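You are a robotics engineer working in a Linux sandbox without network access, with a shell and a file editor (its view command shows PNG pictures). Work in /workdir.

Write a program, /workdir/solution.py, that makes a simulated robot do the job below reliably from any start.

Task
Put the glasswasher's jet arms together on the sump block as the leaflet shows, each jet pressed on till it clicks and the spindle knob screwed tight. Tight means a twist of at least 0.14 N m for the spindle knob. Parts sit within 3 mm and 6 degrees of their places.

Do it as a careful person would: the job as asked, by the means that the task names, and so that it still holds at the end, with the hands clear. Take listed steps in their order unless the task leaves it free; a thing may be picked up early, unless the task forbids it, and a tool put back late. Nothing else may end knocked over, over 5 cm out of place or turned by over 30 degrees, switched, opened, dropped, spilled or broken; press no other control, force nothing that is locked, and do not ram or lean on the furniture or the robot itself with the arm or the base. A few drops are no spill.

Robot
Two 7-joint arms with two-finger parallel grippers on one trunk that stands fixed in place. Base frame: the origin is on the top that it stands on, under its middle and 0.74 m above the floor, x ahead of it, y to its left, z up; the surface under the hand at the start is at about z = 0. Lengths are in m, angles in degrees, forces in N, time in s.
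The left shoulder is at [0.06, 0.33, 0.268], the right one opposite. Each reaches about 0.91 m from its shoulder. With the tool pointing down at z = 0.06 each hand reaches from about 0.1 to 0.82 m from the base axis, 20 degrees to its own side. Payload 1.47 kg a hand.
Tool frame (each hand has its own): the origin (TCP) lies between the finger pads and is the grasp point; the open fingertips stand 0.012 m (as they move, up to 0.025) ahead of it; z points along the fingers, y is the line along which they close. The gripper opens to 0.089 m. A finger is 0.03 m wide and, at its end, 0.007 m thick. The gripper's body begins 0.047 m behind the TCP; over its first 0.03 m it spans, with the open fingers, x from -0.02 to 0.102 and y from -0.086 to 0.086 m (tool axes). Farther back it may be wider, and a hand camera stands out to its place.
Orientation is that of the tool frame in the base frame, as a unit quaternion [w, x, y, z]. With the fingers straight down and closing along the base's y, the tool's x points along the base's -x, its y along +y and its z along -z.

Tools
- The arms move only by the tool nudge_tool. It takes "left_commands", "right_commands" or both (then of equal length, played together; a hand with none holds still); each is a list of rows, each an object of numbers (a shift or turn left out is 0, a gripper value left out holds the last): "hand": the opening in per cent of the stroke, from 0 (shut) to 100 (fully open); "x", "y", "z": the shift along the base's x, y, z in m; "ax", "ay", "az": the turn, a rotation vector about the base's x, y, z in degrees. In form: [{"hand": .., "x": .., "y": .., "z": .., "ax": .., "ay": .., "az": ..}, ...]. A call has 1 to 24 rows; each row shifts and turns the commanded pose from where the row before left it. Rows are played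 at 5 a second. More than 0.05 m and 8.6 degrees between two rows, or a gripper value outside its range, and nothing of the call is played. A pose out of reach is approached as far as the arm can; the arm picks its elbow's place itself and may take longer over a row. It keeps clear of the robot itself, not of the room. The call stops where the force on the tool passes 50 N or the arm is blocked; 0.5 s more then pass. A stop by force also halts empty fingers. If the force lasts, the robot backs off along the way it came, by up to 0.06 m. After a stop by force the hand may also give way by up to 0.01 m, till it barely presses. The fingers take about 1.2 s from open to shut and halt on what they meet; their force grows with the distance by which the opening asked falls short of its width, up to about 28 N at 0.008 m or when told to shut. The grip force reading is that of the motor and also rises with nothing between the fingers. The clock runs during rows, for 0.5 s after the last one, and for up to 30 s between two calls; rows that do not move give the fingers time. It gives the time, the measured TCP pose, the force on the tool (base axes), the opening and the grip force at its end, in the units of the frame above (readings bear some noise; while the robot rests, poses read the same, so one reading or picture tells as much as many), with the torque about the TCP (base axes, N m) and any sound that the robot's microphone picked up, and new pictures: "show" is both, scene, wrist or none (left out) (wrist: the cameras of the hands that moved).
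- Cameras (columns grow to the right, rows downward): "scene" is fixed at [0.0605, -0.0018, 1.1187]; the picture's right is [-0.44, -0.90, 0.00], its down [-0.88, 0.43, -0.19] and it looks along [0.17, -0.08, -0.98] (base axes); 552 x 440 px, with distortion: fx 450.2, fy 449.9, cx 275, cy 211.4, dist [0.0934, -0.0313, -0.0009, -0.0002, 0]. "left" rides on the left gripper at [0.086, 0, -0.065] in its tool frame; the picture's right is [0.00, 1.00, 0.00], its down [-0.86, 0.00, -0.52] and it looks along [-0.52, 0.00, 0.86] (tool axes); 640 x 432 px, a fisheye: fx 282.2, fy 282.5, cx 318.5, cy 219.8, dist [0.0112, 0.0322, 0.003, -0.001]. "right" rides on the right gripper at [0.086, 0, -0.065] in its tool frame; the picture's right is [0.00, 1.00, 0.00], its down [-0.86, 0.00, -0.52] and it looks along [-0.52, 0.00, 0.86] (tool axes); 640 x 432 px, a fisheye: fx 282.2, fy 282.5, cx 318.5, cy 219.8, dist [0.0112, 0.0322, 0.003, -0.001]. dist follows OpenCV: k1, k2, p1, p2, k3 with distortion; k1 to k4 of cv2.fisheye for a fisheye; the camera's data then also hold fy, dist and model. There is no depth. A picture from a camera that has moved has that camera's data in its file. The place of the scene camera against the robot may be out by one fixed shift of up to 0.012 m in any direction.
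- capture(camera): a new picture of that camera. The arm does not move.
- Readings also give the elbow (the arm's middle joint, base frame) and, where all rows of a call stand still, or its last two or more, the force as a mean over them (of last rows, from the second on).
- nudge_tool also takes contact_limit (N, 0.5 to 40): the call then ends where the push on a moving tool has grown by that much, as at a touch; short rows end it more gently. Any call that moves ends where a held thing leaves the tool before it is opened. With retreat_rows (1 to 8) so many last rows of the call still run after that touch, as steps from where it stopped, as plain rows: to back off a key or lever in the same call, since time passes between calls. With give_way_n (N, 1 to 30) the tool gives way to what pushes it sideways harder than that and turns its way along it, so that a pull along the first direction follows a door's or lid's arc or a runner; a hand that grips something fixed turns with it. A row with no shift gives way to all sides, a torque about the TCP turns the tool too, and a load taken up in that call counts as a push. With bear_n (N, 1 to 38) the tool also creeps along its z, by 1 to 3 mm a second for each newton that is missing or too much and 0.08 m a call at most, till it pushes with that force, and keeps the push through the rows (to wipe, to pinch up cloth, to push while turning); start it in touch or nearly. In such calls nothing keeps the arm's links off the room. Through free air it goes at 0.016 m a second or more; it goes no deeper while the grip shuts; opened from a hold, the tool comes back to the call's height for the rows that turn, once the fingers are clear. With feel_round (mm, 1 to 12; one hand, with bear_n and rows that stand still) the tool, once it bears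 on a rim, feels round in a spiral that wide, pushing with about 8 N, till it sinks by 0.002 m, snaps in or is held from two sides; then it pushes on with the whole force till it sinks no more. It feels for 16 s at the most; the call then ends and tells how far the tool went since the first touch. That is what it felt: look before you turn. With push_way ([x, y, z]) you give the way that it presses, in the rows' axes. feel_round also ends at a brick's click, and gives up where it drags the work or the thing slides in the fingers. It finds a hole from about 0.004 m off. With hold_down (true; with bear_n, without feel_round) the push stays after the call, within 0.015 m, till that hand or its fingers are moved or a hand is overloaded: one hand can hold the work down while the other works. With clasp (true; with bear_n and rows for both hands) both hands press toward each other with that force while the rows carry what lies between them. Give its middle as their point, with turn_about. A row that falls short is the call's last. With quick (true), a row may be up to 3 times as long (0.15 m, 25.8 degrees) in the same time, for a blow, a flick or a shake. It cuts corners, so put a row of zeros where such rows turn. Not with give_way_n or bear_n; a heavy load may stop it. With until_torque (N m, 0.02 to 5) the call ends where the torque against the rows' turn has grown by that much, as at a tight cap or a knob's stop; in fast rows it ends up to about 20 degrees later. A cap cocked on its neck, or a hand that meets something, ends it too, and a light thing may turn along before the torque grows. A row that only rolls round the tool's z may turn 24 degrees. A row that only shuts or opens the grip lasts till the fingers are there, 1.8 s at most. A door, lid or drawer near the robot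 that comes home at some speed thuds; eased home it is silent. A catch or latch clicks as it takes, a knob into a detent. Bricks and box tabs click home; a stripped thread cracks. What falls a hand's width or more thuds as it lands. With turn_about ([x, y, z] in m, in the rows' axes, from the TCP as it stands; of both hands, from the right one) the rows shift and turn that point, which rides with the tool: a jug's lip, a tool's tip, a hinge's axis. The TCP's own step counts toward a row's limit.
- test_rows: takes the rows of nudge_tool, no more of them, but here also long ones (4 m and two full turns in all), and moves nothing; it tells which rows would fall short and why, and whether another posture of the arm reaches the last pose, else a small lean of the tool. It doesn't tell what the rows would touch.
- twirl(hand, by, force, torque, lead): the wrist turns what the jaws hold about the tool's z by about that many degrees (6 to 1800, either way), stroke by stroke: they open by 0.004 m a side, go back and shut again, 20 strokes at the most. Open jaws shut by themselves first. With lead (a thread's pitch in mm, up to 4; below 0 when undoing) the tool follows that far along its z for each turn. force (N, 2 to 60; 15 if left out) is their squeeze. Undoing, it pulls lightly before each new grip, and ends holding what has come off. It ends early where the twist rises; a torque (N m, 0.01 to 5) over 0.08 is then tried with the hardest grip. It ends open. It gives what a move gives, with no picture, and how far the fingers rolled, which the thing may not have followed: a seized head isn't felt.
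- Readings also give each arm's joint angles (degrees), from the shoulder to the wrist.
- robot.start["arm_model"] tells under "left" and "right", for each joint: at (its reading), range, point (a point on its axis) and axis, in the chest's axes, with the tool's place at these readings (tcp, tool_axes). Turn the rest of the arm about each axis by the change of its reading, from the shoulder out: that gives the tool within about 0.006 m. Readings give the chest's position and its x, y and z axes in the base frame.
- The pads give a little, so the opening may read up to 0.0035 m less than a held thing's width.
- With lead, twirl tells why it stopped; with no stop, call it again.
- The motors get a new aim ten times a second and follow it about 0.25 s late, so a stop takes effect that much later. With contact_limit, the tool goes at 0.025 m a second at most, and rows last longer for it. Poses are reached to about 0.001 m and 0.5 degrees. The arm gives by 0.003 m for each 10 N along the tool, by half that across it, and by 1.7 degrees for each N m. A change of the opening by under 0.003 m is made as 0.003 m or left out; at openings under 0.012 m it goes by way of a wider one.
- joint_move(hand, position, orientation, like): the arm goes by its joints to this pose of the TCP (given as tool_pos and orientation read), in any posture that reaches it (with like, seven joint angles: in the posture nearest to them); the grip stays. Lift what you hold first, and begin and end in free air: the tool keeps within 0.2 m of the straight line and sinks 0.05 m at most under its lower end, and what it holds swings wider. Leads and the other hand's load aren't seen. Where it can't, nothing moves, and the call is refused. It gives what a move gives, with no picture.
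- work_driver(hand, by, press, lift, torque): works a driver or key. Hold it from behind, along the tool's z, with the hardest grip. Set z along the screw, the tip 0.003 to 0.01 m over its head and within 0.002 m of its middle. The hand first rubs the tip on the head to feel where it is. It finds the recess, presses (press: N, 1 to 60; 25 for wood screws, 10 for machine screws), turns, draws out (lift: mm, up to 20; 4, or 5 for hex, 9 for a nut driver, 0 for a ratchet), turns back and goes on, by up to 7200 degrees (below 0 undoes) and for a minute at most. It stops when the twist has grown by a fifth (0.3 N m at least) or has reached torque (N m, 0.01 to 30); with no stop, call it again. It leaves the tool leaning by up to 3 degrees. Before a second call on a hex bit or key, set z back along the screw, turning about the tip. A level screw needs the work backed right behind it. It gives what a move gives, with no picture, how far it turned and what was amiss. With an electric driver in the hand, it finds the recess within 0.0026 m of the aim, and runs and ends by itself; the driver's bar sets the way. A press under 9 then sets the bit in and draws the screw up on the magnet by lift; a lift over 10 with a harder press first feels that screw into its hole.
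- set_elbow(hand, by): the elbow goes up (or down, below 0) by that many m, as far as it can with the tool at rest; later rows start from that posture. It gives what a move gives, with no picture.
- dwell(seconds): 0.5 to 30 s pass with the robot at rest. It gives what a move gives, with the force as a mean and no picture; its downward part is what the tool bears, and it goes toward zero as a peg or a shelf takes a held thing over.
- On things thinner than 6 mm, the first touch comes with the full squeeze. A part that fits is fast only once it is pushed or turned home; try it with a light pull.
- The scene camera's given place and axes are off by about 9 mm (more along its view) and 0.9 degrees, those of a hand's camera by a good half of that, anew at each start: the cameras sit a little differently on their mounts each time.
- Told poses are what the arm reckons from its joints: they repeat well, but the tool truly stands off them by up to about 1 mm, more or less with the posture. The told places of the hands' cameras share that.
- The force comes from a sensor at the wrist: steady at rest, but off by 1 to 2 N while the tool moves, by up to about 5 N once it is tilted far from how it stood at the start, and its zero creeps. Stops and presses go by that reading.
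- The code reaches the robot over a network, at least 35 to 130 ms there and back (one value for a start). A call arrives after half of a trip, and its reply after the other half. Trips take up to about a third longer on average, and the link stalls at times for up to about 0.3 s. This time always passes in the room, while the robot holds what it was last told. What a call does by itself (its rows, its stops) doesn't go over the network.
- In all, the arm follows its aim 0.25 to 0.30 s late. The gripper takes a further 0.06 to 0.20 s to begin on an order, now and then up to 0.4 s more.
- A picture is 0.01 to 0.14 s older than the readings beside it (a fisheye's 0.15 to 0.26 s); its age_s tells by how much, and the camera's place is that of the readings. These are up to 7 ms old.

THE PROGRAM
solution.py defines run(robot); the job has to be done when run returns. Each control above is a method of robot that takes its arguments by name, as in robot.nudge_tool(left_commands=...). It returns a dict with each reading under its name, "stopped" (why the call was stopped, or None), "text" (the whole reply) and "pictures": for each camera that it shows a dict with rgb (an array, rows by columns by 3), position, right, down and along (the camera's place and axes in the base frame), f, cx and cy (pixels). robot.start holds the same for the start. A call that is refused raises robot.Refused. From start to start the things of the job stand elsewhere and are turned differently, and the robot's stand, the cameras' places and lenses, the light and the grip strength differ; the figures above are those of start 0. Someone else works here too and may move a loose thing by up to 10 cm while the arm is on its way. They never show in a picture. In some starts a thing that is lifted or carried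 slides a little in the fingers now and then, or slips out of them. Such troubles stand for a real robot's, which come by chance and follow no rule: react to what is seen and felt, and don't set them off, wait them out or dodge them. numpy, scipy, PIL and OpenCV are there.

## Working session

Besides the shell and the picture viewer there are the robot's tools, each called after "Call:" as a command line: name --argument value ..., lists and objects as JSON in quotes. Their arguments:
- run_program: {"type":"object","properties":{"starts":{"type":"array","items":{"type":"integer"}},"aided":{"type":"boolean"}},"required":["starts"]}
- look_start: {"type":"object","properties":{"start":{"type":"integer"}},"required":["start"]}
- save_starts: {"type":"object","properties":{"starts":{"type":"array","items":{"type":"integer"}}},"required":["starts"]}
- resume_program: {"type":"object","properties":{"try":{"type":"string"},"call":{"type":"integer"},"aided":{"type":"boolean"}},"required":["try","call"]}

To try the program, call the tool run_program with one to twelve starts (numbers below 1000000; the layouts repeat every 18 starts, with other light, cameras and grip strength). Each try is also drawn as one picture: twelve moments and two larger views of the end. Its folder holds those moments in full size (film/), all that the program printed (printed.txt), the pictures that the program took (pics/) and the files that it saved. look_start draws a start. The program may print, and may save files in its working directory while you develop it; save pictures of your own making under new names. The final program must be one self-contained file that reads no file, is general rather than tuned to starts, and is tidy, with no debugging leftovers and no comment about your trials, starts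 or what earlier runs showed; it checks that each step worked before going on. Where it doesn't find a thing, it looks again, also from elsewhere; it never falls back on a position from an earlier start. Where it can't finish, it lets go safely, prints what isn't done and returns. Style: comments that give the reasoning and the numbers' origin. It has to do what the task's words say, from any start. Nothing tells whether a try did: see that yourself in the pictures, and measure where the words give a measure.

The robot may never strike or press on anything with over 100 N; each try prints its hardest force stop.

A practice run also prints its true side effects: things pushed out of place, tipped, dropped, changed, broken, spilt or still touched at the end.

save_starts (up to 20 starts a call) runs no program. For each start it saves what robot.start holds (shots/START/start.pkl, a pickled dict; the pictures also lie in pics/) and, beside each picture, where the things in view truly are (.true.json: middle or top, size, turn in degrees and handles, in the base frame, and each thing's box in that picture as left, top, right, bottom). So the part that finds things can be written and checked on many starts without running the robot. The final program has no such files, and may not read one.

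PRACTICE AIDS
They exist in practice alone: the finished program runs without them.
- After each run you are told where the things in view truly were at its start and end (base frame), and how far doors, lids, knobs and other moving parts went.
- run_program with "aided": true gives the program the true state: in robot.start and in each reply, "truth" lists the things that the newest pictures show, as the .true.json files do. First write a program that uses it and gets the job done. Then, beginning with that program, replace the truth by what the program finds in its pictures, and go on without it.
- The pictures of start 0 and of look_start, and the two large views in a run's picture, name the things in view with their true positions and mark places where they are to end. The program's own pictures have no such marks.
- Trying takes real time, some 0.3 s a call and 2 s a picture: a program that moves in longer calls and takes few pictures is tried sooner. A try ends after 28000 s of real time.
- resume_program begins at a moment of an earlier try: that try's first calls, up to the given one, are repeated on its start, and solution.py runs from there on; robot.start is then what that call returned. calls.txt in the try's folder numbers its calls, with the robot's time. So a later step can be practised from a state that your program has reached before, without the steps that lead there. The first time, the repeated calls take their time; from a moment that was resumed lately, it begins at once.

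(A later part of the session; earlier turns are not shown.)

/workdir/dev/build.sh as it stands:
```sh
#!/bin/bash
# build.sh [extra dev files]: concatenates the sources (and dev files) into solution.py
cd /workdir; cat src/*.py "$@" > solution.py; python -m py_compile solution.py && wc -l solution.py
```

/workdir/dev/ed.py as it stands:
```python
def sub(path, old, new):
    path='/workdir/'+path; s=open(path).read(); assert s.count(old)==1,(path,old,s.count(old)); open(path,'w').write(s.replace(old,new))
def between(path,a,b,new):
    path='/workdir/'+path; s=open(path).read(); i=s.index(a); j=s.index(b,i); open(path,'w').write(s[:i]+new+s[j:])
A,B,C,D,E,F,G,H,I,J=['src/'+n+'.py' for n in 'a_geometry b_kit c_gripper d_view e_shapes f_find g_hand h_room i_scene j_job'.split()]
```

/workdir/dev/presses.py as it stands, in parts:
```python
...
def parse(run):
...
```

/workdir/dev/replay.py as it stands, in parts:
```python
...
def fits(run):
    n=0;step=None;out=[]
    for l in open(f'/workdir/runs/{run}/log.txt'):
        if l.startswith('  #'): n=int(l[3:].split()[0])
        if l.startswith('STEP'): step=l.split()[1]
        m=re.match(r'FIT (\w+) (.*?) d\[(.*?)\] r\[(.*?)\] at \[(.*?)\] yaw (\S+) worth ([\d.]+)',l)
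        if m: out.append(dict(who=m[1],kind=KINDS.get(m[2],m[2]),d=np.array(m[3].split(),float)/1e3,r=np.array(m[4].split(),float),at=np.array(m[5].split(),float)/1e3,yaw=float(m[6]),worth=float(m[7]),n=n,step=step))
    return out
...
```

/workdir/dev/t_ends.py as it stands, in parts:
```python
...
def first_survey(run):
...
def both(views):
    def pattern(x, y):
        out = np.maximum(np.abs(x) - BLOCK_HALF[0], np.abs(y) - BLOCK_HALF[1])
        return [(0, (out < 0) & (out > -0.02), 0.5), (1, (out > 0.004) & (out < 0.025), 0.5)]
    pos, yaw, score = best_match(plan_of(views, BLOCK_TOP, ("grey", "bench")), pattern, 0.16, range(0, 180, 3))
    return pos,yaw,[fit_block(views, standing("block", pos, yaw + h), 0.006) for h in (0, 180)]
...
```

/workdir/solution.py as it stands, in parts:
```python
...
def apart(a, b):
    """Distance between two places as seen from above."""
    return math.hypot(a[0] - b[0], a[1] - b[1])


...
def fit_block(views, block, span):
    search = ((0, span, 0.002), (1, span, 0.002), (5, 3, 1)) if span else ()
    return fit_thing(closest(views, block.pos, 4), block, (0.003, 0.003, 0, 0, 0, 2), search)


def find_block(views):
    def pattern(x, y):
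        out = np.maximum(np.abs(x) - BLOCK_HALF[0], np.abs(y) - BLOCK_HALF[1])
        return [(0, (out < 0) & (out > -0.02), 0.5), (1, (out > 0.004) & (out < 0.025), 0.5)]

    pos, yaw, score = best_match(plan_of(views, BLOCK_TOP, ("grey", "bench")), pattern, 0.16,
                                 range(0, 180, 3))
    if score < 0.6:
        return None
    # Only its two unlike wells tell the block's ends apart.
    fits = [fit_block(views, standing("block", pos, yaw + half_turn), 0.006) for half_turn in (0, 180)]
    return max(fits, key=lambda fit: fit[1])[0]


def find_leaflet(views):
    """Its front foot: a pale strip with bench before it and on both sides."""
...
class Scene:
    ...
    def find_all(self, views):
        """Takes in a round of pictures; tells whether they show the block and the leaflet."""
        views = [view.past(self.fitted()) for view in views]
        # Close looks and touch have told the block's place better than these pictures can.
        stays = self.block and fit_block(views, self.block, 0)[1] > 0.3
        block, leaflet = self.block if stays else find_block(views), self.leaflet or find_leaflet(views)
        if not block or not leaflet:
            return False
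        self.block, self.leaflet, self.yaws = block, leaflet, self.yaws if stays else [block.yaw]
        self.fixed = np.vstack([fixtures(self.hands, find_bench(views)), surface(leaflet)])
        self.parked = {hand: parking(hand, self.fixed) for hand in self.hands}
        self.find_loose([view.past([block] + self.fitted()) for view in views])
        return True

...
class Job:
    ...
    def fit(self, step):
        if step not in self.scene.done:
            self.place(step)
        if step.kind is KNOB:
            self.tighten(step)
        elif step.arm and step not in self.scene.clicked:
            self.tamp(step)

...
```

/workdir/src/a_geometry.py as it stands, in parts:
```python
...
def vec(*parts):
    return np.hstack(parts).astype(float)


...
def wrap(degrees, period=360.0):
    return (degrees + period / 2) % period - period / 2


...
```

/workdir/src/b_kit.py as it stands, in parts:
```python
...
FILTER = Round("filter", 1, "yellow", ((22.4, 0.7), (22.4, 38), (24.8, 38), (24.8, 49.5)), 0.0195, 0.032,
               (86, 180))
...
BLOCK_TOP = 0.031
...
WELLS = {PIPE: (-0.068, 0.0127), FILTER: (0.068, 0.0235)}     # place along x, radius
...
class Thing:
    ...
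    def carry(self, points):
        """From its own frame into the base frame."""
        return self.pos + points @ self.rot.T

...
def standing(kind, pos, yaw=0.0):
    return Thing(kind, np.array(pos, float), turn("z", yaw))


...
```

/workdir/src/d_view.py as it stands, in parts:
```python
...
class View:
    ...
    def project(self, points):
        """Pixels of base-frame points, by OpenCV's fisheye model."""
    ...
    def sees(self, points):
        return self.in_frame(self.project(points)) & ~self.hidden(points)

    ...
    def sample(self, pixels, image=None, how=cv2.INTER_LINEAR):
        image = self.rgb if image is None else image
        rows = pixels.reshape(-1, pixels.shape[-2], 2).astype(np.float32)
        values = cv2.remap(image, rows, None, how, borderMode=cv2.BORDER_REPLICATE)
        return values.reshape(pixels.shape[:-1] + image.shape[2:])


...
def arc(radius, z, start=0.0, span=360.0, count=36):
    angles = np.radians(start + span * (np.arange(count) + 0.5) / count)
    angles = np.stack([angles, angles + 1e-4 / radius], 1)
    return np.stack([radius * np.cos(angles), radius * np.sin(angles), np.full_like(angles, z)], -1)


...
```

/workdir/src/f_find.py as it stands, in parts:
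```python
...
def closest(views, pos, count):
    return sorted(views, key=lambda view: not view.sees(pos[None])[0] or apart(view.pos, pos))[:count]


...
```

View /workdir/view/ends.png

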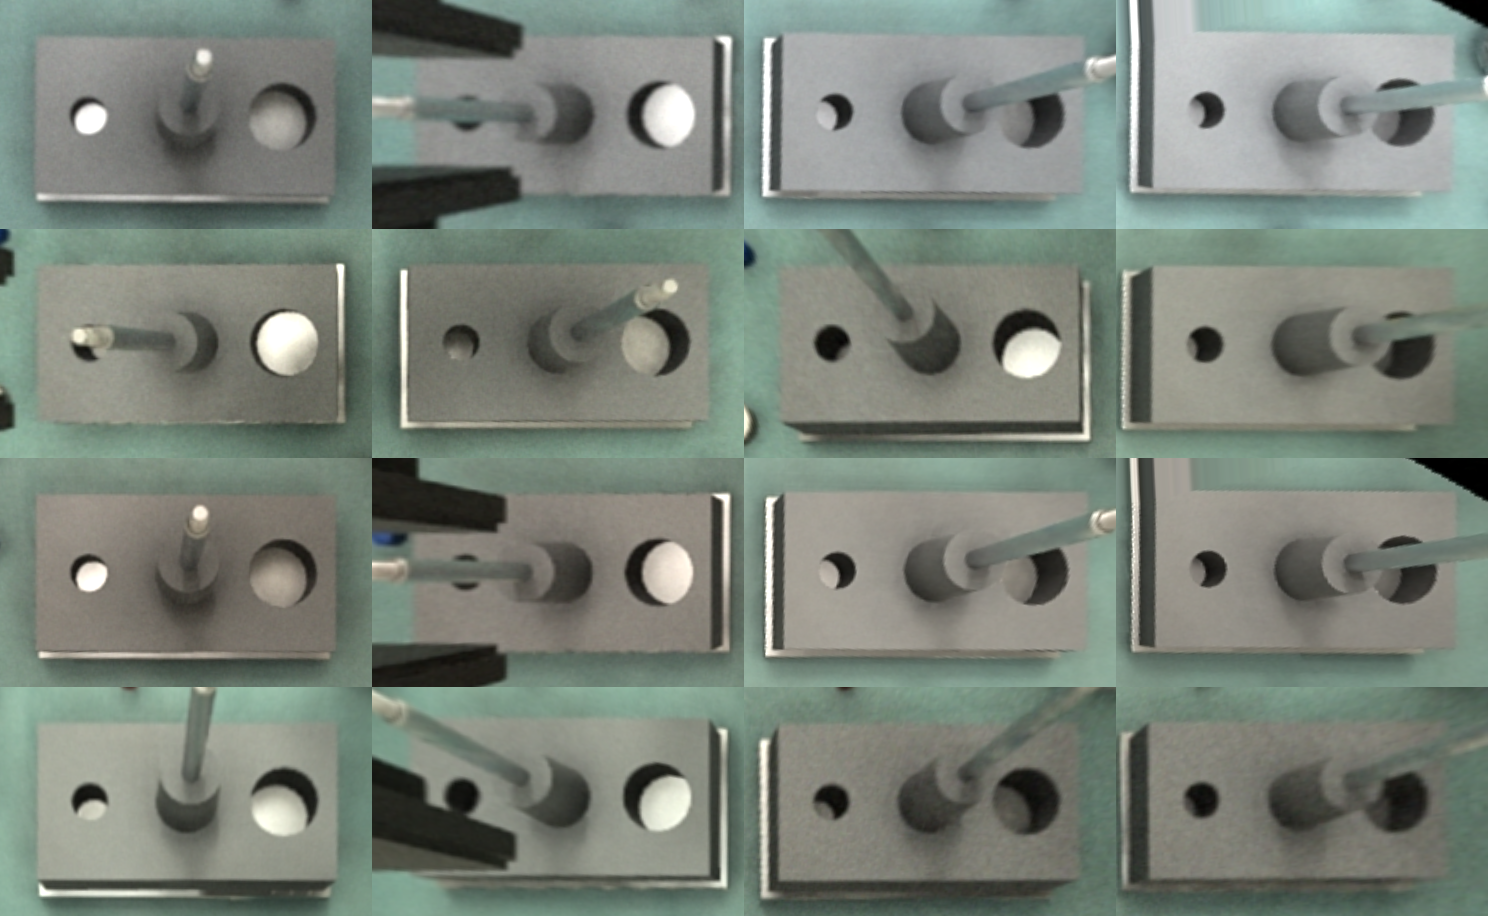

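```bash
cd /workdir; cat > dev/t_ends3.py <<'EOF'
exec(open('/workdir/dev/t_ends.py').read().split("if __name__")[0])
def wide_well_sign(views, block):
    x, radius = WELLS[FILTER]
    inner, outer = (block.carry(arc(radius + side, BLOCK_TOP)[:, 0] + vec(x, 0, 0)) for side in (-0.005, 0.005))
    steps = []
    for view in closest(views, block.pos, 4):
        a, b = view.sample(view.project(inner)), view.sample(view.project(outer))
        step = np.linalg.norm(a - b, axis=-1) / np.linalg.norm(a + b, axis=-1)
        steps.extend(step[view.sees(inner) & view.sees(outer)])
    return np.median(steps), np.mean(np.minimum(steps,0.1)), len(steps)
rng=np.random.default_rng(0)
for run in sys.argv[1:]:
    vs=first_survey(run); pos,yaw,fits=both(vs)
    fits.sort(key=lambda f: abs(wrap(f[0].yaw+90)))
    s=[wide_well_sign(vs,b) for b,w in fits]
    worst=[9,0]; w2=[9,0]
    for k in range(30):
        d=vec(rng.normal(0,0.002,2),0); 
        t=[wide_well_sign(vs,standing('block',b.pos+d,b.yaw+rng.normal(0,1))) for b,w in fits]
        worst=[min(worst[0],t[0][0]),max(worst[1],t[1][0])]; w2=[min(w2[0],t[0][1]),max(w2[1],t[1][1])]
    print(run[-3:],'true %.3f %.3f n%d | wrong %.3f %.3f n%d'%(*s[0],*s[1]),'worst',np.round(worst,3),np.round(w2,3),'worth',[round(w,2) for b,w in fits],flush=True)
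EOF
(python dev/t_ends3.py runs/062_start* runs/069_start21* > /tmp/a.txt &  python dev/t_ends3.py runs/064_start* runs/069_start22* > /tmp/b.txt; wait); cat /tmp/a.txt /tmp/b.txt
```

```text
187 true 0.143 0.076 n144 | wrong 0.013 0.024 n144 worst [0.057 0.021] [0.056 0.036] worth [np.float64(0.38), np.float64(0.34)]
188 true 0.269 0.091 n144 | wrong 0.008 0.013 n144 worst [0.136 0.014] [0.075 0.031] worth [np.float64(0.55), np.float64(0.5)]
189 true 0.250 0.088 n144 | wrong 0.008 0.016 n144 worst [0.158 0.011] [0.081 0.032] worth [np.float64(0.55), np.float64(0.47)]
190 true 0.354 0.097 n144 | wrong 0.009 0.012 n123 worst [0.206 0.013] [0.089 0.031] worth [np.float64(0.53), np.float64(0.46)]
191 true 0.286 0.092 n139 | wrong 0.006 0.012 n144 worst [0.175 0.01 ] [0.086 0.024] worth [np.float64(0.59), np.float64(0.52)]
192 true 0.207 0.090 n144 | wrong 0.009 0.020 n144 worst [0.129 0.016] [0.074 0.033] worth [np.float64(0.44), np.float64(0.41)]
193 true 0.380 0.090 n144 | wrong 0.013 0.012 n108 worst [0.254 0.016] [0.084 0.024] worth [np.float64(0.71), np.float64(0.63)]
194 true 0.252 0.089 n144 | wrong 0.007 0.010 n144 worst [0.168 0.01 ] [0.077 0.023] worth [np.float64(0.61), np.float64(0.55)]
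195 true 0.309 0.096 n118 | wrong 0.007 0.018 n126 worst [0.242 0.013] [0.082 0.028] worth [np.float64(0.57), np.float64(0.49)]
196 true 0.212 0.088 n144 | wrong 0.008 0.015 n144 worst [0.109 0.012] [0.069 0.032] worth [np.float64(0.49), np.float64(0.35)]
215 true 0.311 0.093 n144 | wrong 0.010 0.012 n144 worst [0.25  0.014] [0.088 0.03 ] worth [np.float64(0.69), np.float64(0.59)]
216 true 0.230 0.088 n142 | wrong 0.010 0.013 n144 worst [0.104 0.012] [0.07  0.031] worth [np.float64(0.57), np.float64(0.43)]
217 true 0.222 0.090 n144 | wrong 0.007 0.015 n144 worst [0.18  0.014] [0.079 0.028] worth [np.float64(0.65), np.float64(0.55)]
218 true 0.266 0.088 n144 | wrong 0.005 0.010 n144 worst [0.148 0.01 ] [0.076 0.031] worth [np.float64(0.65), np.float64(0.55)]
219 true 0.227 0.089 n144 | wrong 0.006 0.011 n144 worst [0.094 0.011] [0.068 0.034] worth [np.float64(0.43), np.float64(0.34)]
197 true 0.274 0.092 n144 | wrong 0.006 0.011 n144 worst [0.164 0.012] [0.077 0.027] worth [np.float64(0.42), np.float64(0.34)]
198 true 0.295 0.087 n144 | wrong 0.007 0.013 n144 worst [0.107 0.013] [0.074 0.035] worth [np.float64(0.5), np.float64(0.37)]
199 true 0.260 0.087 n144 | wrong 0.011 0.018 n144 worst [0.14  0.015] [0.079 0.035] worth [np.float64(0.51), np.float64(0.43)]
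200 true 0.248 0.089 n144 | wrong 0.007 0.012 n144 worst [0.157 0.012] [0.082 0.029] worth [np.float64(0.46), np.float64(0.42)]
201 true 0.250 0.090 n140 | wrong 0.006 0.010 n144 worst [0.15  0.008] [0.086 0.026] worth [np.float64(0.63), np.float64(0.53)]
202 true 0.355 0.093 n144 | wrong 0.010 0.015 n144 worst [0.255 0.019] [0.088 0.036] worth [np.float64(0.57), np.float64(0.5)]
203 true 0.298 0.089 n142 | wrong 0.006 0.011 n144 worst [0.157 0.01 ] [0.081 0.025] worth [np.float64(0.59), np.float64(0.41)]
204 true 0.366 0.093 n144 | wrong 0.005 0.011 n144 worst [0.16  0.012] [0.083 0.025] worth [np.float64(0.65), np.float64(0.56)]
220 true 0.271 0.094 n144 | wrong 0.009 0.015 n144 worst [0.202 0.013] [0.083 0.028] worth [np.float64(0.54), np.float64(0.46)]
221 true 0.292 0.088 n144 | wrong 0.005 0.010 n144 worst [0.155 0.009] [0.083 0.019] worth [np.float64(0.61), np.float64(0.52)]
222 true 0.289 0.094 n144 | wrong 0.006 0.011 n144 worst [0.172 0.014] [0.076 0.026] worth [np.float64(0.43), np.float64(0.39)]
223 true 0.248 0.089 n144 | wrong 0.009 0.014 n144 worst [0.118 0.013] [0.074 0.03 ] worth [np.float64(0.48), np.float64(0.36)]
```

```bash
cd /workdir; cat src/j_job.py
```

```text
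# ------------------------------------------------------------------------------------- the job

# Where each hand looks from, 0.28 m up: x, y and the way its camera faces. Together they show all
# that the hands can reach. The second round looks past whatever hid a part from the first.
LOOKOUTS = (
    {"left": ((0.35, 0.25, 90), (0.45, 0.10, 0), (0.42, 0.22, 180), (0.30, 0.05, 180), (0.33, 0.05, -90)),
     "right": ((0.33, -0.45, -90), (0.42, -0.20, 0), (0.33, -0.30, 90), (0.30, -0.15, 180),
               (0.42, -0.42, 180))},
    {"left": ((0.40, 0.35, 135), (0.45, 0.28, 45), (0.20, 0.08, -135), (0.45, 0.00, -135)),
     "right": ((0.42, -0.40, -45), (0.20, -0.55, -135), (0.20, -0.08, 135), (0.45, -0.30, 135))})

ATTEMPTS = 6


class Job:
    def __init__(self, robot):
        self.robot = robot
        self.hands = [Hand(robot, side) for side in ("left", "right")]
        self.scene = Scene(self.hands)

    # -- getting about

    def route(self, hand, posture, obstacles):
        """Postures that lead to this one clear of the obstacles, or None."""
        arm, obstacles = hand.arm, obstacles[obstacles[:, 2] > 0.1]
        boxes = np.vstack([gripper_boxes(hand.width)] + ([load_box(hand.load)] if hand.load else []))

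        def room(joints):
            return min(clearance(obstacles, *arm.forward(joints)[:2], boxes),
                       arm_clearance(obstacles, arm, joints))

        def havens(joints):
            """Postures with the same roll in which the wrist has room: drawn in, or out in front."""
            return [[np.r_[joints[0], inner, joints[6]]], [np.r_[joints[0] / 2, joints[1:]]],
                    [np.r_[0, inner, joints[6]]]]

        inner = arm.solve(vec(arm.shoulder[:2] + (0.27, 0), 0.33), pointing_down(180))[1:6]
        start, least = hand.joints, min(0.02, room(hand.joints) - 0.002, room(posture) - 0.002)
        if room(posture) < 0.002:
            return None
        detours = (a + b for a, b in product([[]] + havens(start), [[]] + havens(posture)))
        for vias in sorted(detours, key=len):
            legs = list(zip([start] + vias, vias + [posture]))
            if all(room(joints) >= least for a, b in legs for joints in np.linspace(a, b, 14)):
                # A swing has to keep near the straight line, so a long one is made in parts.
                return [joints for a, b in legs
                        for joints in np.linspace(a, b, 2 + int(abs(a[0] - b[0]) / 1.2))[1:]]
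        return None

    def swing(self, hand, posture, obstacles):
        if np.abs(hand.joints - posture).max() < 0.02:
            return True
        route = [posture] if obstacles is None else self.route(hand, posture, obstacles)
        return route is not None and all(hand.swing(joints) for joints in route)

    def travel(self, hand, posture):
        """Parks the other arm and goes to a posture at travel height; tells whether it got there."""
        scene, idle = self.scene, self.scene.other(hand)
        # Before the first look nothing is known, but nothing on the bench is as high as the hands.
        if scene.fixed is None:
            return self.swing(idle, scene.parked[idle], None) and self.swing(hand, posture, None)
        self.swing(idle, scene.parked[idle], scene.obstacles(idle))
        return self.swing(hand, posture, scene.obstacles(hand))

    def go_over(self, ways):
        """Travels to the first of the approaches that the robot accepts, and gives it."""
        refused = []
        for way in ways:
            # Where the robot has refused a pose, one within 5 cm and 25 degrees needs more room.
            if any(way.hand is other.hand and apart(way.pos, other.pos) < 0.05
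                   and np.trace(way.rot.T @ other.rot) > 2.8 and way.room < other.room + 0.0008
                   for other in refused):
                continue
            if self.travel(way.hand, way.posture):
                if not way.hand.load:
                    way.hand.set_opening(way.opening)
                if way.hand.reaches((way.pos, way.rot)):
                    return way
            refused.append(way)
            if len(refused) == 8:
                break
        return None

    def rise(self, hand):
        """Draws a hand back along its own axis to travel height."""
        posture = posture_over(hand.arm, *hand.aim)
        if hand.pos[2] < TRAVEL_HEIGHTS[-1] - 0.005:
            top = hand.arm.forward(posture)[0] if posture is not None else vec(hand.pos[:2], 0.25)
            hand.try_move(top)

    # -- looking

    def look_round(self, lookouts):
        """Pictures from the lookouts. The first round also calibrates each hand's camera."""
        views, first = [], self.scene.fixed is None
        for hand in self.hands:
            own = []
            for (x, y, yaw), opening in zip(lookouts[hand.side], (1, 0.55, 0.25, 1, 1)):
                posture = hand.arm.solve(vec(x, y, 0.28), pointing_down(yaw))
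                if posture is not None and self.travel(hand, posture):
                    hand.set_opening(STROKE * (opening if first else 1))
                    own.append(hand.look())
            if first:
                hand.mount = calibrate(own)
                for view in own:
                    view.set_mount(hand.mount)
            views += own
        return views

    def survey(self):
        """Finds the block and all the loose parts, looking again from elsewhere if need be."""
        scene, views = self.scene, []
        for lookouts in LOOKOUTS:
            views += self.look_round(lookouts)
            found = scene.find_all(views)
            if found and not scene.missing():
                return
        if not found:
            raise Trouble("the sump block or the leaflet is not to be seen")

    def check_load(self, hand, view):
        """Measures how the load sits between the fingers; gives the picture of what lies beyond."""
        held, axes = hand.held(), turn("z", yaw_of(hand.rot))
        turns = (0, 0, 0) if isinstance(held.kind, Round) else (0, 0.5, 2)
        seen, worth = fit_thing([view], held, (0.002, 0.0004, 0, *turns), axes=axes)
        slid, rival = fit_thing([view], held, (0.002, 0.0004, 0.002, *turns),
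                                ((0, 0.005, 0.001), (2, 0.006, 0.001)), axes)
        # One picture tells the height too poorly to fit a part by, so one that has slid is taken anew.
        if rival > max(1.9 * worth, 0.4):
            hand.hold(slid)
            raise Trouble(f"the {held.kind.name} has slid in the fingers")
        if max(worth, rival) < 0.3:
            raise Trouble(f"the {held.kind.name} sits askew in the fingers")
        hand.hold(seen)
        return view.past([seen])

    def measure_block(self, view, edges=edges_of, span=0.006):
        turns = 1 if edges is edges_of else 0
        return fit_thing([view.past(view.screens + self.scene.fitted())], self.scene.block,
                         (0.002, 0.002, 0, 0, 0, turns), span and ((0, span, 0.001), (1, span, 0.001)),
                         edges=edges)

    def measure_arm(self, step, view, swing):
        """Measures how a mounted arm is turned, which it does freely; gives the arm as it stands."""
        scene, seat = self.scene, self.scene.seat(step)
        arm, worth = fit_thing([view.past(view.screens + scene.fitted(step))], seat,
                               (0.001, 0.002, 0, 0, 0, 3), axes=seat.rot,
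                               search=((1, 0.003, 0.001), (5, swing, swing / 12)))
        if worth < 0.3:
            raise Trouble(f"the {step.kind.name} is not where it was")
        scene.turned[step] += wrap(arm.yaw - seat.yaw)
        return arm

    def measure_turn(self, step, view):
        """Measures how far an arm with all its jets has turned off its place on the block."""
        scene, search = self.scene, ((0, 0.003, 0.001), (1, 0.003, 0.001))
        yaw = self.measure_arm(step, view, 15).yaw
        # The outermost jets tell that to 0.2 degrees, three times better than the arm's bright edges.
        outermost = [scene.seat(jet) for jet in STEPS if jet.arm is step][-2:]
        jets, worths = zip(*(fit_thing([view], jet, (0.002, 0.002, 0, 0, 0, 0), search) for jet in outermost))
        if min(worths) > 0.5:
            yaw = bearing(jets[0].pos - jets[1].pos)
        self.check_block(view)
        scene.turned[step] = wrap(yaw - scene.block.yaw - step.yaw, 180)
        return scene.turned[step]

    def check_block(self, view):
        """Makes sure from travel height that the block still stands where it stood."""
        block, worth = self.measure_block(view, span=0)
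        if worth < 0.2:
            raise Trouble("the block is not where it was")
        self.scene.note_yaw(block.yaw)

    def shows_seated(self, view, step):
        turns = 0 if isinstance(step.kind, Round) else 2
        return fit_thing([view.past(self.scene.fitted())], self.scene.seat(step),
                         (0.001, 0.001, 0.001, 0, 0, turns), ((0, 0.003, 0.001), (1, 0.003, 0.001)))[1] > 0.3

    # -- taking and leaving

    def pick(self, part, way):
        """Takes a part, unless a close look calls for a new plan; tells whether it did."""
        hand, kind = way.hand, part.kind
        grip = 0 if part.fallen else kind.grip
        # With the fingertips 7 cm up nothing on the bench can touch them, even if it has moved.
        hand.move(way.back(0.07 - grip), way.rot)
        seen = find_again(hand.look(), part)
        if not seen:
            raise Trouble(f"the {kind.name} is not where it was")
        same = seen.rot[:, 2] @ part.rot[:, 2] > math.cos(math.radians(15))
        spin = turn("z", wrap(seen.yaw - part.yaw, 180 if isinstance(kind, JetArm) else 360))
        way.pos, way.rot = seen.pos + spin @ (way.pos - part.pos), spin @ way.rot
        part.pos, part.rot = seen.pos, seen.rot
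        hand.lean = round(lean_of(way.rot))
        if not same or not hand.reaches((way.pos, way.rot)):
            if same:
                self.scene.barred.add((part, hand, hand.lean))
            self.rise(hand)
            return False
        if not part.fallen:
            part.rot = turn("z", yaw_of(way.rot))       # its x is taken to run along the camera's view
        rise = surface(part)[:, 2].max() + 0.005 - grip
        # A rolled hand has to slide in along its fingers, since one of them goes under the part.
        hand.move(way.pos - rise * way.rot[:, 2] if abs(way.rot[2, 1]) > 0.1 else way.back(rise), way.rot)
        hand.straddle(way.pos, way.rot, kind)
        hand.set_opening(0)
        # The pads give, so a held thing reads up to 3.5 mm narrower; a fallen one may also turn.
        width = girth(part, hand.pos, hand.rot)
        if not (width / 3 if part.fallen else width - 0.005) < hand.width < width + 0.003:
            hand.set_opening(max(way.opening, hand.width + 0.006))
            raise Trouble(f"the fingers did not close on the {kind.name} as they should")
        self.scene.loose.remove(part)
        hand.hold(part)
        hand.load.pos[1] -= hand.load.middle[1]     # the jaws centre it
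        self.rise(hand)
        return True

    def let_go(self, hand):
        part, hand.load = hand.held(), None
        hand.set_opening(hand.width + 0.011)
        return part

    def set_down(self, hand, lean, holds):
        """Leaves the load where one of the `holds` can take it, or else where this hand can."""
        way = self.go_over(way for takers in (holds, [(hand, 0)]) if takers
                           for way in self.scene.ways_to_set_down(hand, lean, takers))
        if not way:
            raise Trouble(f"there is no free place for the {hand.load.kind.name}")
        # A load that has slid may hang lower than it is thought to.
        hand.move(way.back(0.025), way.rot)
        hand.move(way.pos + 0.018 * UP)
        hand.lower(0.020, 3, step=0.002)
        self.scene.loose.append(settled(self.let_go(hand)))
        self.rise(hand)

    def follow(self, plans, holds):
        """Follows the first plan that the robot accepts; gives the hand if that keeps the part."""
        for part, ways, landing in plans:
            way = self.go_over(ways)
            if way:
                if self.pick(part, way) and landing is not None:
                    self.set_down(way.hand, landing, holds)
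                return way.hand if way.hand.load else None
        raise Trouble("no hand can take the part")

    def fetch(self, step):
        """Takes a part for this step in such a way that it can be fitted; gives the hand."""
        holds = self.scene.holds_for(step)
        if not holds or not self.scene.parts(step.kind):
            raise Trouble(f"no {step.kind.name} is to be seen" if holds else "no hand reaches the seat")
        # A part that has landed upside down has to be turned three times.
        for _ in range(8):
            hand = self.follow(self.scene.plans_to_fetch(step, holds), holds)
            if hand:
                return hand
        raise Trouble(f"the {step.kind.name} does not come to stand where a hand can take it")

    # -- fitting

    def pose_for(self, hand, step, pos, yaw=None):
        """The tool's pose with the load's foot at a place, tilted as its step needs it."""
        tilt = self.scene.tilt(step)
        yaw = bearing(tilt.T @ hand.held().rot[:, 0]) if yaw is None else yaw
        return tool_pose(hand.load, pos, yaw, tilt)

    def bring(self, hand, step, pos, yaw=None):
        hand.move(*self.pose_for(hand, step, pos, yaw))

    def bring_near(self, hand, step, pos, offsets):
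        """Takes the load off a place by the first offset, ahead and to the left, that has room."""
        obstacles, boxes = self.scene.obstacles(hand), gripper_boxes(hand.width)
        for offset in offsets:
            pose = self.pose_for(hand, step, pos + turn("z", yaw_of(hand.rot)) @ vec(offset, 0))
            if clearance(obstacles, *pose, boxes) > 0.005 and hand.reaches(pose):
                return hand.move(*pose)
        return self.bring(hand, step, pos)

    def sink(self, hand, level):
        """Lowers the load till its foot is on `level`, feeling for the way where it catches."""
        start = hand.pos
        for _ in range(4):
            hand.lower(hand.held().pos[2] - level + 0.001, 4)
            if hand.held().pos[2] > level + 0.003:
                hand.play([{}] * 3, bear_n=10, feel_round=3, push_way=[0, 0, -1])
            # The hole is never that far from where it was seen: the load has slipped off instead.
            if apart(hand.pos, start) > 0.006:
                break
            if hand.held().pos[2] < level + 0.003:
                return
        raise Trouble(f"the {hand.load.kind.name} does not go in")

    def put_in_well(self, hand, step):
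        scene = self.scene
        self.check_block(self.check_load(hand, hand.look()))
        self.bring(hand, step, vec(scene.seat(step).pos[:2], step.entry + 0.02))
        block, worth = self.measure_block(self.check_load(hand, hand.look()))
        if worth > 0.25:
            scene.block = block
        self.bring(hand, step, vec(scene.seat(step).pos[:2], step.entry + 0.005))
        self.sink(hand, step.level)

    def slip_on_spindle(self, hand, step):
        scene, is_arm = self.scene, isinstance(step.kind, JetArm)
        # The load would hide the spindle, so it is first held ahead of it or, if long, beside it.
        self.bring_near(hand, step, vec(scene.block.pos[:2], step.entry + 0.02),
                        [(0.02, 0)] * (not is_arm) + [(0.02, 0.035), (0.02, -0.035)])
        block, worth = self.measure_block(self.check_load(hand, hand.look()), spindle_edges, 0.004)
        if worth < 0.4:
            raise Trouble("the spindle is not where it was")
        scene.block, yaw = block, hand.held().yaw
        if is_arm:
            yaw += wrap(scene.seat(step).yaw - yaw, 180)
        self.bring(hand, step, vec(block.pos[:2], step.entry + 0.005), yaw)
        self.sink(hand, step.release)
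        # The part has half a millimetre of play, so it tells the spindle's place better than a look.
        scene.block.pos = hand.held().pos * (1, 1, 0)

    def tighten(self, step):
        """Screws the knob down from the start of its thread."""
        scene = self.scene
        way = self.go_over(scene.ways_to_twirl(step))
        if not way:
            raise Trouble("no hand reaches the spindle knob")
        hand, halfway = way.hand, (step.level + step.release) / 2
        hand.move(way.back(0.06), way.rot)
        view = hand.look()
        if fit_thing([view], standing(KNOB, vec(scene.block.pos[:2], halfway)),
                     (0.001, 0.001, 0.003, 0, 0, 0), ((2, 0.007, 0.001),))[1] < 0.35:
            scene.done.remove(step)
            raise Trouble("the spindle knob is not on the spindle")
        # The block stands loose, and feeling for the spindle may have turned it by a degree or two.
        # So that the arms are squared to it as it is now, all the looks before this count as one.
        scene.yaws = [scene.block.yaw]
        scene.note_yaw(self.measure_block(view, span=0)[0].yaw)
        hand.move(way.back(0.02))
        for _ in range(6):
            # From 4 mm lower the pads hold the knob however far down it is, and in one call they
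            # do not follow it down as far as the slip ring.
            hand.straddle(way.pos - 0.004 * UP, hand.aim[1], KNOB)
            # The job asks for 0.14 N m, and the wrist's reading is good to about 0.04. The thread
            # is M8, with 1.25 mm a turn, and takes about six turns.
            if hand.twirl(KNOB, torque=0.24, lead=1.25):
                break
        else:
            raise Trouble("the spindle knob does not get tight")
        # A jammed thread feels tight as well, so a touch on its top has to show that it is down.
        hand.move(way.back(0.022))
        hand.set_opening(0)
        hand.lower(0.02, 3, step=0.002)
        if hand.pos[2] - tip_lead(0) - KNOB.height > halfway:
            raise Trouble("the spindle knob has jammed on its thread")
        self.rise(hand)

    def find_nipple(self, hand, step):
        """Looks at the nipple from close by; gives the place where the jet's foot belongs."""
        scene = self.scene
        # Held over its neighbours and a little ahead, the jet hides nothing of the nipple.
        self.bring_near(hand, step, scene.seat(step).pos + 0.024 * UP, [(0.012, 0)])
        view = self.check_load(hand, hand.look())
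        arm = align_by_nipple(view, self.measure_arm(step.arm, view, 3), step.x)
        near, worth = fit_thing([view.past(view.screens + scene.fitted(step.arm) + [scene.spindle()])], arm,
                                (0.0005, 0.001, 0, 0, 0, 0), axes=arm.rot,
                                edges=lambda thing, view: nipple_edges(thing, step.x, view))
        return (near if worth > 0.35 else arm).carry(vec(step.x, 0, arm.kind.height))

    def has_tipped(self, hand):
        """Whether a push has turned the load between the pads. Its tilt is seen to about 2 degrees."""
        held = hand.held()
        seen = fit_thing([hand.look()], held, (0.002, 0.0004, 0, 0, 8, 0), ((0, 0.004, 0.001), (4, 20, 4)),
                         turn("z", yaw_of(hand.rot)))[0]
        if seen.rot[:, 2] @ held.rot[:, 2] > math.cos(math.radians(8)):
            return False
        hand.hold(seen)
        return True

    def press_on(self, hand, step):
        """Puts a jet over its nipple and presses as hard as the grip bears."""
        view = self.check_load(hand, hand.look())
        self.check_block(view)
        self.measure_arm(step.arm, view, 15)
        # Across the arm a picture is exact; along it, it may miss by as much as the socket allows.
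        for along in (0, 0.0015, -0.0015):
            foot = self.find_nipple(hand, step) + along * self.scene.seat(step).rot[:, 0]
            self.bring(hand, step, foot + 0.020 * UP)
            self.bring(hand, step, foot + 0.009 * UP)
            depth = hand.held().pos[2] - step.release
            # At about 24 N the jet would slide between the pads.
            snapped, sunk = hand.press_home(depth + 0.002, 16)
            if snapped:
                self.scene.clicked.append(step)
                return
            # Over the nipple it ends within 2 mm of its seat and on top of it 5 mm or more, unless
            # it has tipped off the nipple's rim.
            tipped = self.has_tipped(hand)
            if abs(depth - sunk) < 0.003 and not tipped:
                return
            hand.move(vec(hand.aim[0][:2], hand.aim[0][2] + sunk + 0.011))
            if tipped:
                raise Trouble(f"the {step.kind.name} has tipped in the fingers")
        raise Trouble(f"the {step.kind.name} does not go over its nipple")

    def tamp(self, step):
        """Presses a jet that sits on its nipple home with the shut fingertips."""
        scene = self.scene
        way = self.go_over(scene.ways_to_tamp(step))
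        if not way:
            raise Trouble(f"no hand reaches the {step.kind.name}")
        hand, planned = way.hand, scene.seat(step)
        self.measure_arm(step.arm, hand.look(), 15)
        over = way.pos + (step.level - step.release + 0.008) * UP
        for _ in range(3):
            hand.move(over + 0.02 * UP + scene.seat(step).pos - planned.pos, way.rot)
            view = hand.look()
            jet, worth = fit_thing([view], scene.seat(step), (0.002, 0.002, 0.001, 0, 0, 0),
                                   ((0, 0.004, 0.001), (1, 0.004, 0.001)))
            # A bare nipple and the arm's end have much the same edges as a jet, but not its colour.
            if worth < 0.35 or not has_colour(view, jet):
                scene.done.remove(step)
                raise Trouble(f"the {step.kind.name} has come off its nipple")
            hand.set_opening(0)
            hand.move(over + (jet.pos - planned.pos) * (1, 1, 0))
            # Clicks take up to about 30 N, and at 45 N the robot counts its arm as blocked.
            if hand.press_home(step.level - step.release + 0.010, 38)[0]:
                scene.clicked.append(step)
                return self.rise(hand)
            hand.move(hand.aim[0] + 0.025 * UP)
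            hand.set_opening(way.opening)
        raise Trouble(f"the {step.kind.name} does not click")

    def clear_ahead(self, step):
        """Before an arm goes on, moves the parts that it would hang over."""
        for part in self.scene.in_the_way(step) if isinstance(step.kind, JetArm) else ():
            holds = self.scene.holds_for([later for later in STEPS if later.kind is part.kind][-1])
            for _ in range(3):
                if holds and part in self.scene.loose:
                    self.follow(self.scene.plans_to_shift(part), holds)

    def put_on(self, hand, step):
        way = self.go_over(self.scene.ways_to_seat(step, hand, hand.load))
        if not way:
            raise HeldUp(f"the {step.kind.name} cannot be brought to its seat")
        if step.arm:
            self.press_on(hand, step)
        elif step.kind in WELLS:
            self.put_in_well(hand, step)
        else:
            self.slip_on_spindle(hand, step)

    def place(self, step):
        scene = self.scene
        self.clear_ahead(step)
        hand = self.fetch(step)
        try:
            self.put_on(hand, step)
        except HeldUp:
            scene.barred.add((step, hand, hand.lean))
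            raise
        self.let_go(hand)
        hand.try_move(hand.aim[0] + 0.06 * way_out(hand.rot))
        # What counts for a jet is its click, and the knob is looked at when it is tightened.
        seated = step.arm or step.kind is KNOB or self.shows_seated(hand.look(), step)
        self.rise(hand)
        if not (seated or self.shows_seated(hand.look(), step)):
            raise Trouble(f"the {step.kind.name} has not stayed on its seat")
        scene.done.append(step)

    def fit(self, step):
        if step not in self.scene.done:
            self.place(step)
        if step.kind is KNOB:
            self.tighten(step)
        elif step.arm and step not in self.scene.clicked:
            self.tamp(step)

    def square(self, step):
        """Turns a mounted arm back to its place by closing the fingers on one end."""
        scene = self.scene
        # The outermost jets are 3 mm off their places once the arm is 1.4 degrees off its own.
        for allowed in (0.5, 0.7, 0.9, 1.1, 1.3):
            way = self.go_over(scene.ways_to_straddle(step))
            if not way:
                raise Trouble(f"no hand reaches the {step.kind.name}")
            hand = way.hand
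            off = self.measure_turn(step, hand.look())
            if abs(off) < allowed:
                return
            hand.move(way.back(0.04), way.rot)
            arm = self.measure_arm(step, hand.look(), 3)
            arm.rot = turn("z", -off) @ arm.rot
            pos = way.pos - arm.local(way.pos)[1] * arm.rot[:, 1]
            hand.move(pos + 0.035 * UP)
            if hand.try_move(pos, contact_limit=4):
                hand.set_opening(0)
                hand.set_opening(way.opening)
                scene.turned[step] -= off
            self.rise(hand)
        raise Trouble(f"the {step.kind.name} does not stay in its place")

    # -- the whole

    def free_hands(self):
        for hand in self.hands:
            self.rise(hand)
            if hand.load:
                self.set_down(hand, hand.lean, [])

    def insist(self, action, step):
        """Tries a step again after trouble, each time with empty hands and a fresh look round."""
        for attempt in range(ATTEMPTS):
            try:
                if attempt or not self.scene.block:
                    self.free_hands()
                    self.survey()
                action(step)
                return True
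            except (Trouble, self.robot.Refused) as trouble:
                print(f"Trouble: {trouble}.")
        return False

    def retire(self):
        """Leaves both hands empty and folded away."""
        try:
            self.free_hands()
        except Trouble as trouble:
            print(f"Trouble: {trouble}.")
        for hand in self.hands if self.scene.block else ():
            self.swing(hand, self.scene.parked[hand], self.scene.obstacles(hand))

    def carry_out(self):
        tasks = [(self.fit, step) for step in STEPS] + [(self.square, WASH), (self.square, RINSE)]
        while tasks and self.insist(*tasks[0]):
            del tasks[0]
        self.retire()
        left = ", ".join(f"{action.__name__} the {step.kind.name}" for action, step in tasks)
        print(f"Not done: {left}." if tasks else "The jet arms are put together.")


def run(robot):
    Job(robot).carry_out()
```

```bash
cd /workdir; cp -r src src_bak13; python - <<'EOF'
exec(open('/workdir/dev/ed.py').read())
sub(F,'''def find_block(views):
    def pattern''','''def wide_well_sign(views, block):
    """How unlike the pictures are 5 mm inside and outside the rim of the filter's well.

    With the block taken end for end, both circles lie on the plain top round the pipe's well.
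    """
    x, radius = WELLS[FILTER]
    inner, outer = (block.carry(arc(radius + side, BLOCK_TOP)[:, 0] + vec(x, 0, 0))
                    for side in (-0.005, 0.005))
    steps = []
    for view in closest(views, block.pos, 4):
        a, b = view.sample(view.project(inner)), view.sample(view.project(outer))
        step = np.linalg.norm(a - b, axis=-1) / (np.linalg.norm(a + b, axis=-1) + 1)
        steps.extend(step[view.sees(inner) & view.sees(outer)])
    # The median passes over the stretch that the spindle hides.
    return np.median(steps) if steps else 0


def find_block(views, earlier):
    def pattern''')
sub(F,'''    # Only its two unlike wells tell the block's ends apart.
    fits = [fit_block(views, standing("block", pos, yaw + half_turn), 0.006) for half_turn in (0, 180)]
    return max(fits, key=lambda fit: fit[1])[0]
''','''    either = [fit_block(views, standing("block", pos, yaw + half_turn), 0.006)[0] for half_turn in (0, 180)]
    # Only the wells tell its ends apart. Fitted parts hide them, but a push does not swap them.
    if earlier:
        return min(either, key=lambda block: abs(wrap(block.yaw - earlier.yaw)))
    return max(either, key=lambda block: wide_well_sign(views, block))
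''')
sub(I,'''        block, leaflet = self.block if stays else find_block(views), self.leaflet or find_leaflet(views)
''','''        block = self.block if stays else find_block(views, self.block)
        leaflet = self.leaflet or find_leaflet(views)
''')
EOF
dev/build.sh; wc -l solution.py; awk 'length>112' solution.py | wc -l; awk '{ if (length>m) m=length } END {print m}' solution.py; grep -n "find_block\|wide_well_sign" solution.py
cat > dev/t_ends4.py <<'EOF'
exec(open('/workdir/dev/t_ends.py').read().split("if __name__")[0])
for run in sys.argv[1:]:
    vs=first_survey(run); b=find_block(vs,None); c=find_block(vs,standing('block',b.pos+0.05,b.yaw+20))
    print(run[-3:],np.round(b.pos,4),round(b.yaw,1),round(c.yaw,1),flush=True)
EOF
(python dev/t_ends4.py runs/062_start* runs/069_start21* > /tmp/a.txt &  python dev/t_ends4.py runs/064_start* runs/069_start22* > /tmp/b.txt; wait); cat /tmp/a.txt /tmp/b.txt
```

```text
2324 solution.py
2324 solution.py
0
110
703:def wide_well_sign(views, block):
720:def find_block(views, earlier):
733:    return max(either, key=lambda block: wide_well_sign(views, block))
1619:        block = self.block if stays else find_block(views, self.block)
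187 [ 0.3294 -0.1671  0.    ] -90.0 -90.0
188 [ 0.3262 -0.1668  0.    ] -90.0 -90.0
189 [ 0.3272 -0.1676  0.    ] -89.9 -89.9
190 [ 0.2255 -0.1686  0.    ] -89.7 -89.7
191 [ 0.3257 -0.1676  0.    ] -89.8 -89.8
192 [ 0.3247 -0.1673  0.    ] -90.3 -90.3
193 [ 0.2761 -0.3171  0.    ] -90.1 -90.1
194 [ 0.3257 -0.1675  0.    ] -89.9 -89.9
195 [ 0.277  -0.1679  0.    ] -90.0 -90.0
196 [ 0.327  -0.1682  0.    ] -89.9 -89.9
215 [ 0.3257 -0.2685  0.    ] -90.1 -90.1
216 [ 0.3258 -0.1685  0.    ] -90.0 -90.0
217 [ 0.3251 -0.1678  0.    ] -90.1 -90.1
218 [ 0.3255 -0.1681  0.    ] -89.8 -89.8
219 [ 0.3272 -0.1676  0.    ] -90.7 -90.7
197 [ 0.329  -0.2676  0.    ] -89.9 -89.9
198 [ 0.327  -0.1669  0.    ] -89.9 -89.9
199 [ 0.3271 -0.1679  0.    ] -89.9 -89.9
200 [ 0.3261 -0.1681  0.    ] -90.2 -90.2
201 [ 0.3256 -0.1682  0.    ] -90.0 -90.0
202 [ 0.3271 -0.2163  0.    ] -89.9 -89.9
203 [ 0.3265 -0.1668  0.    ] -90.1 -90.1
204 [ 0.3269 -0.2178  0.    ] -90.0 -90.0
220 [ 0.3273 -0.2179  0.    ] -89.8 -89.8
221 [ 0.3254 -0.1686  0.    ] -89.8 -89.8
222 [ 0.3285 -0.2177  0.    ] -89.9 -89.9
223 [ 0.327  -0.1683  0.    ] -90.0 -90.0
```

```bash
cd /workdir; cp solution.py dev/final_v5.py; python -c "import ast;ast.parse(open('solution.py').read())"; grep -n "open(\|pickle\|truth" solution.py | head
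```

```text
(no output)
```

Call:
run_program --starts '[219]'

```text
start 219: the program ran to its end; ended at 850 s after 472 calls; force stops 0; side effects: none; picture: runs/070_start219/film.png
truly, at the start (base frame, m): filter middle [0.273, -0.347, 0.025], turned 36.0 degrees; overflow pipe middle [0.426, -0.184, 0.026], turned 178.0 degrees; slip ring middle [0.289, 0.123, 0.005], turned 45.0 degrees; slip ring middle [0.259, 0.248, 0.005], turned -16.0 degrees; wash arm middle [0.47, 0.264, 0.014], turned -115.0 degrees; spacer middle [0.396, -0.359, 0.011], turned 140.0 degrees; rinse arm middle [0.351, 0.246, 0.011], turned -91.0 degrees; blue jet middle [0.378, 0.048, 0.009], turned -155.0 degrees; blue jet middle [0.128, -0.006, 0.009], turned -165.0 degrees; blue jet middle [0.165, -0.138, 0.009], turned -117.0 degrees; blue jet middle [0.218, -0.249, 0.009], turned -29.0 degrees; blue jet middle [0.106, 0.14, 0.009], turned 26.0 degrees; blue jet middle [0.219, -0.009, 0.009], turned 75.0 degrees; red jet middle [0.122, -0.064, 0.009], turned -109.0 degrees; red jet middle [0.343, -0.415, 0.009], turned 112.0 degrees; spindle knob middle [0.291, -0.532, 0.008], turned -66.0 degrees
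truly, at the end (base frame, m): filter middle [0.273, -0.347, 0.025], turned 36.0 degrees; overflow pipe middle [0.308, -0.112, 0.044], turned 61.0 degrees; slip ring middle [0.289, 0.123, 0.005], turned 45.0 degrees; slip ring middle [0.259, 0.248, 0.005], turned -16.0 degrees; wash arm middle [0.47, 0.264, 0.014], turned -115.0 degrees; spacer middle [0.396, -0.359, 0.011], turned 140.0 degrees; rinse arm middle [0.351, 0.246, 0.011], turned -91.0 degrees; blue jet middle [0.378, 0.048, 0.009], turned -155.0 degrees; blue jet middle [0.128, -0.006, 0.009], turned -165.0 degrees; blue jet middle [0.165, -0.138, 0.009], turned -117.0 degrees; blue jet middle [0.218, -0.249, 0.009], turned -29.0 degrees; blue jet middle [0.106, 0.14, 0.009], turned 26.0 degrees; blue jet middle [0.219, -0.009, 0.009], turned 75.0 degrees; red jet middle [0.122, -0.064, 0.009], turned -109.0 degrees; red jet middle [0.343, -0.415, 0.009], turned 112.0 degrees; spindle knob middle [0.291, -0.532, 0.008], turned -66.0 degrees
Trouble: the overflow pipe is no longer between the fingers.
Trouble: the overflow pipe is not where it was.
Trouble: the overflow pipe is not where it was.
Trouble: no overflow pipe is to be seen.
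Trouble: no overflow pipe is to be seen.
Trouble: the overflow pipe is not where it was.
Not done: fit the overflow pipe, fit the filter, fit the slip ring, fit the wash arm, fit the blue jet, fit the blue jet, fit the blue jet, fit the blue jet, fit the blue jet, fit the blue jet, fit the spacer, fit the rinse arm, fit the red jet, fit the red jet, fit the slip ring, fit the spindle knob, square the wash arm, square the rinse arm.
```

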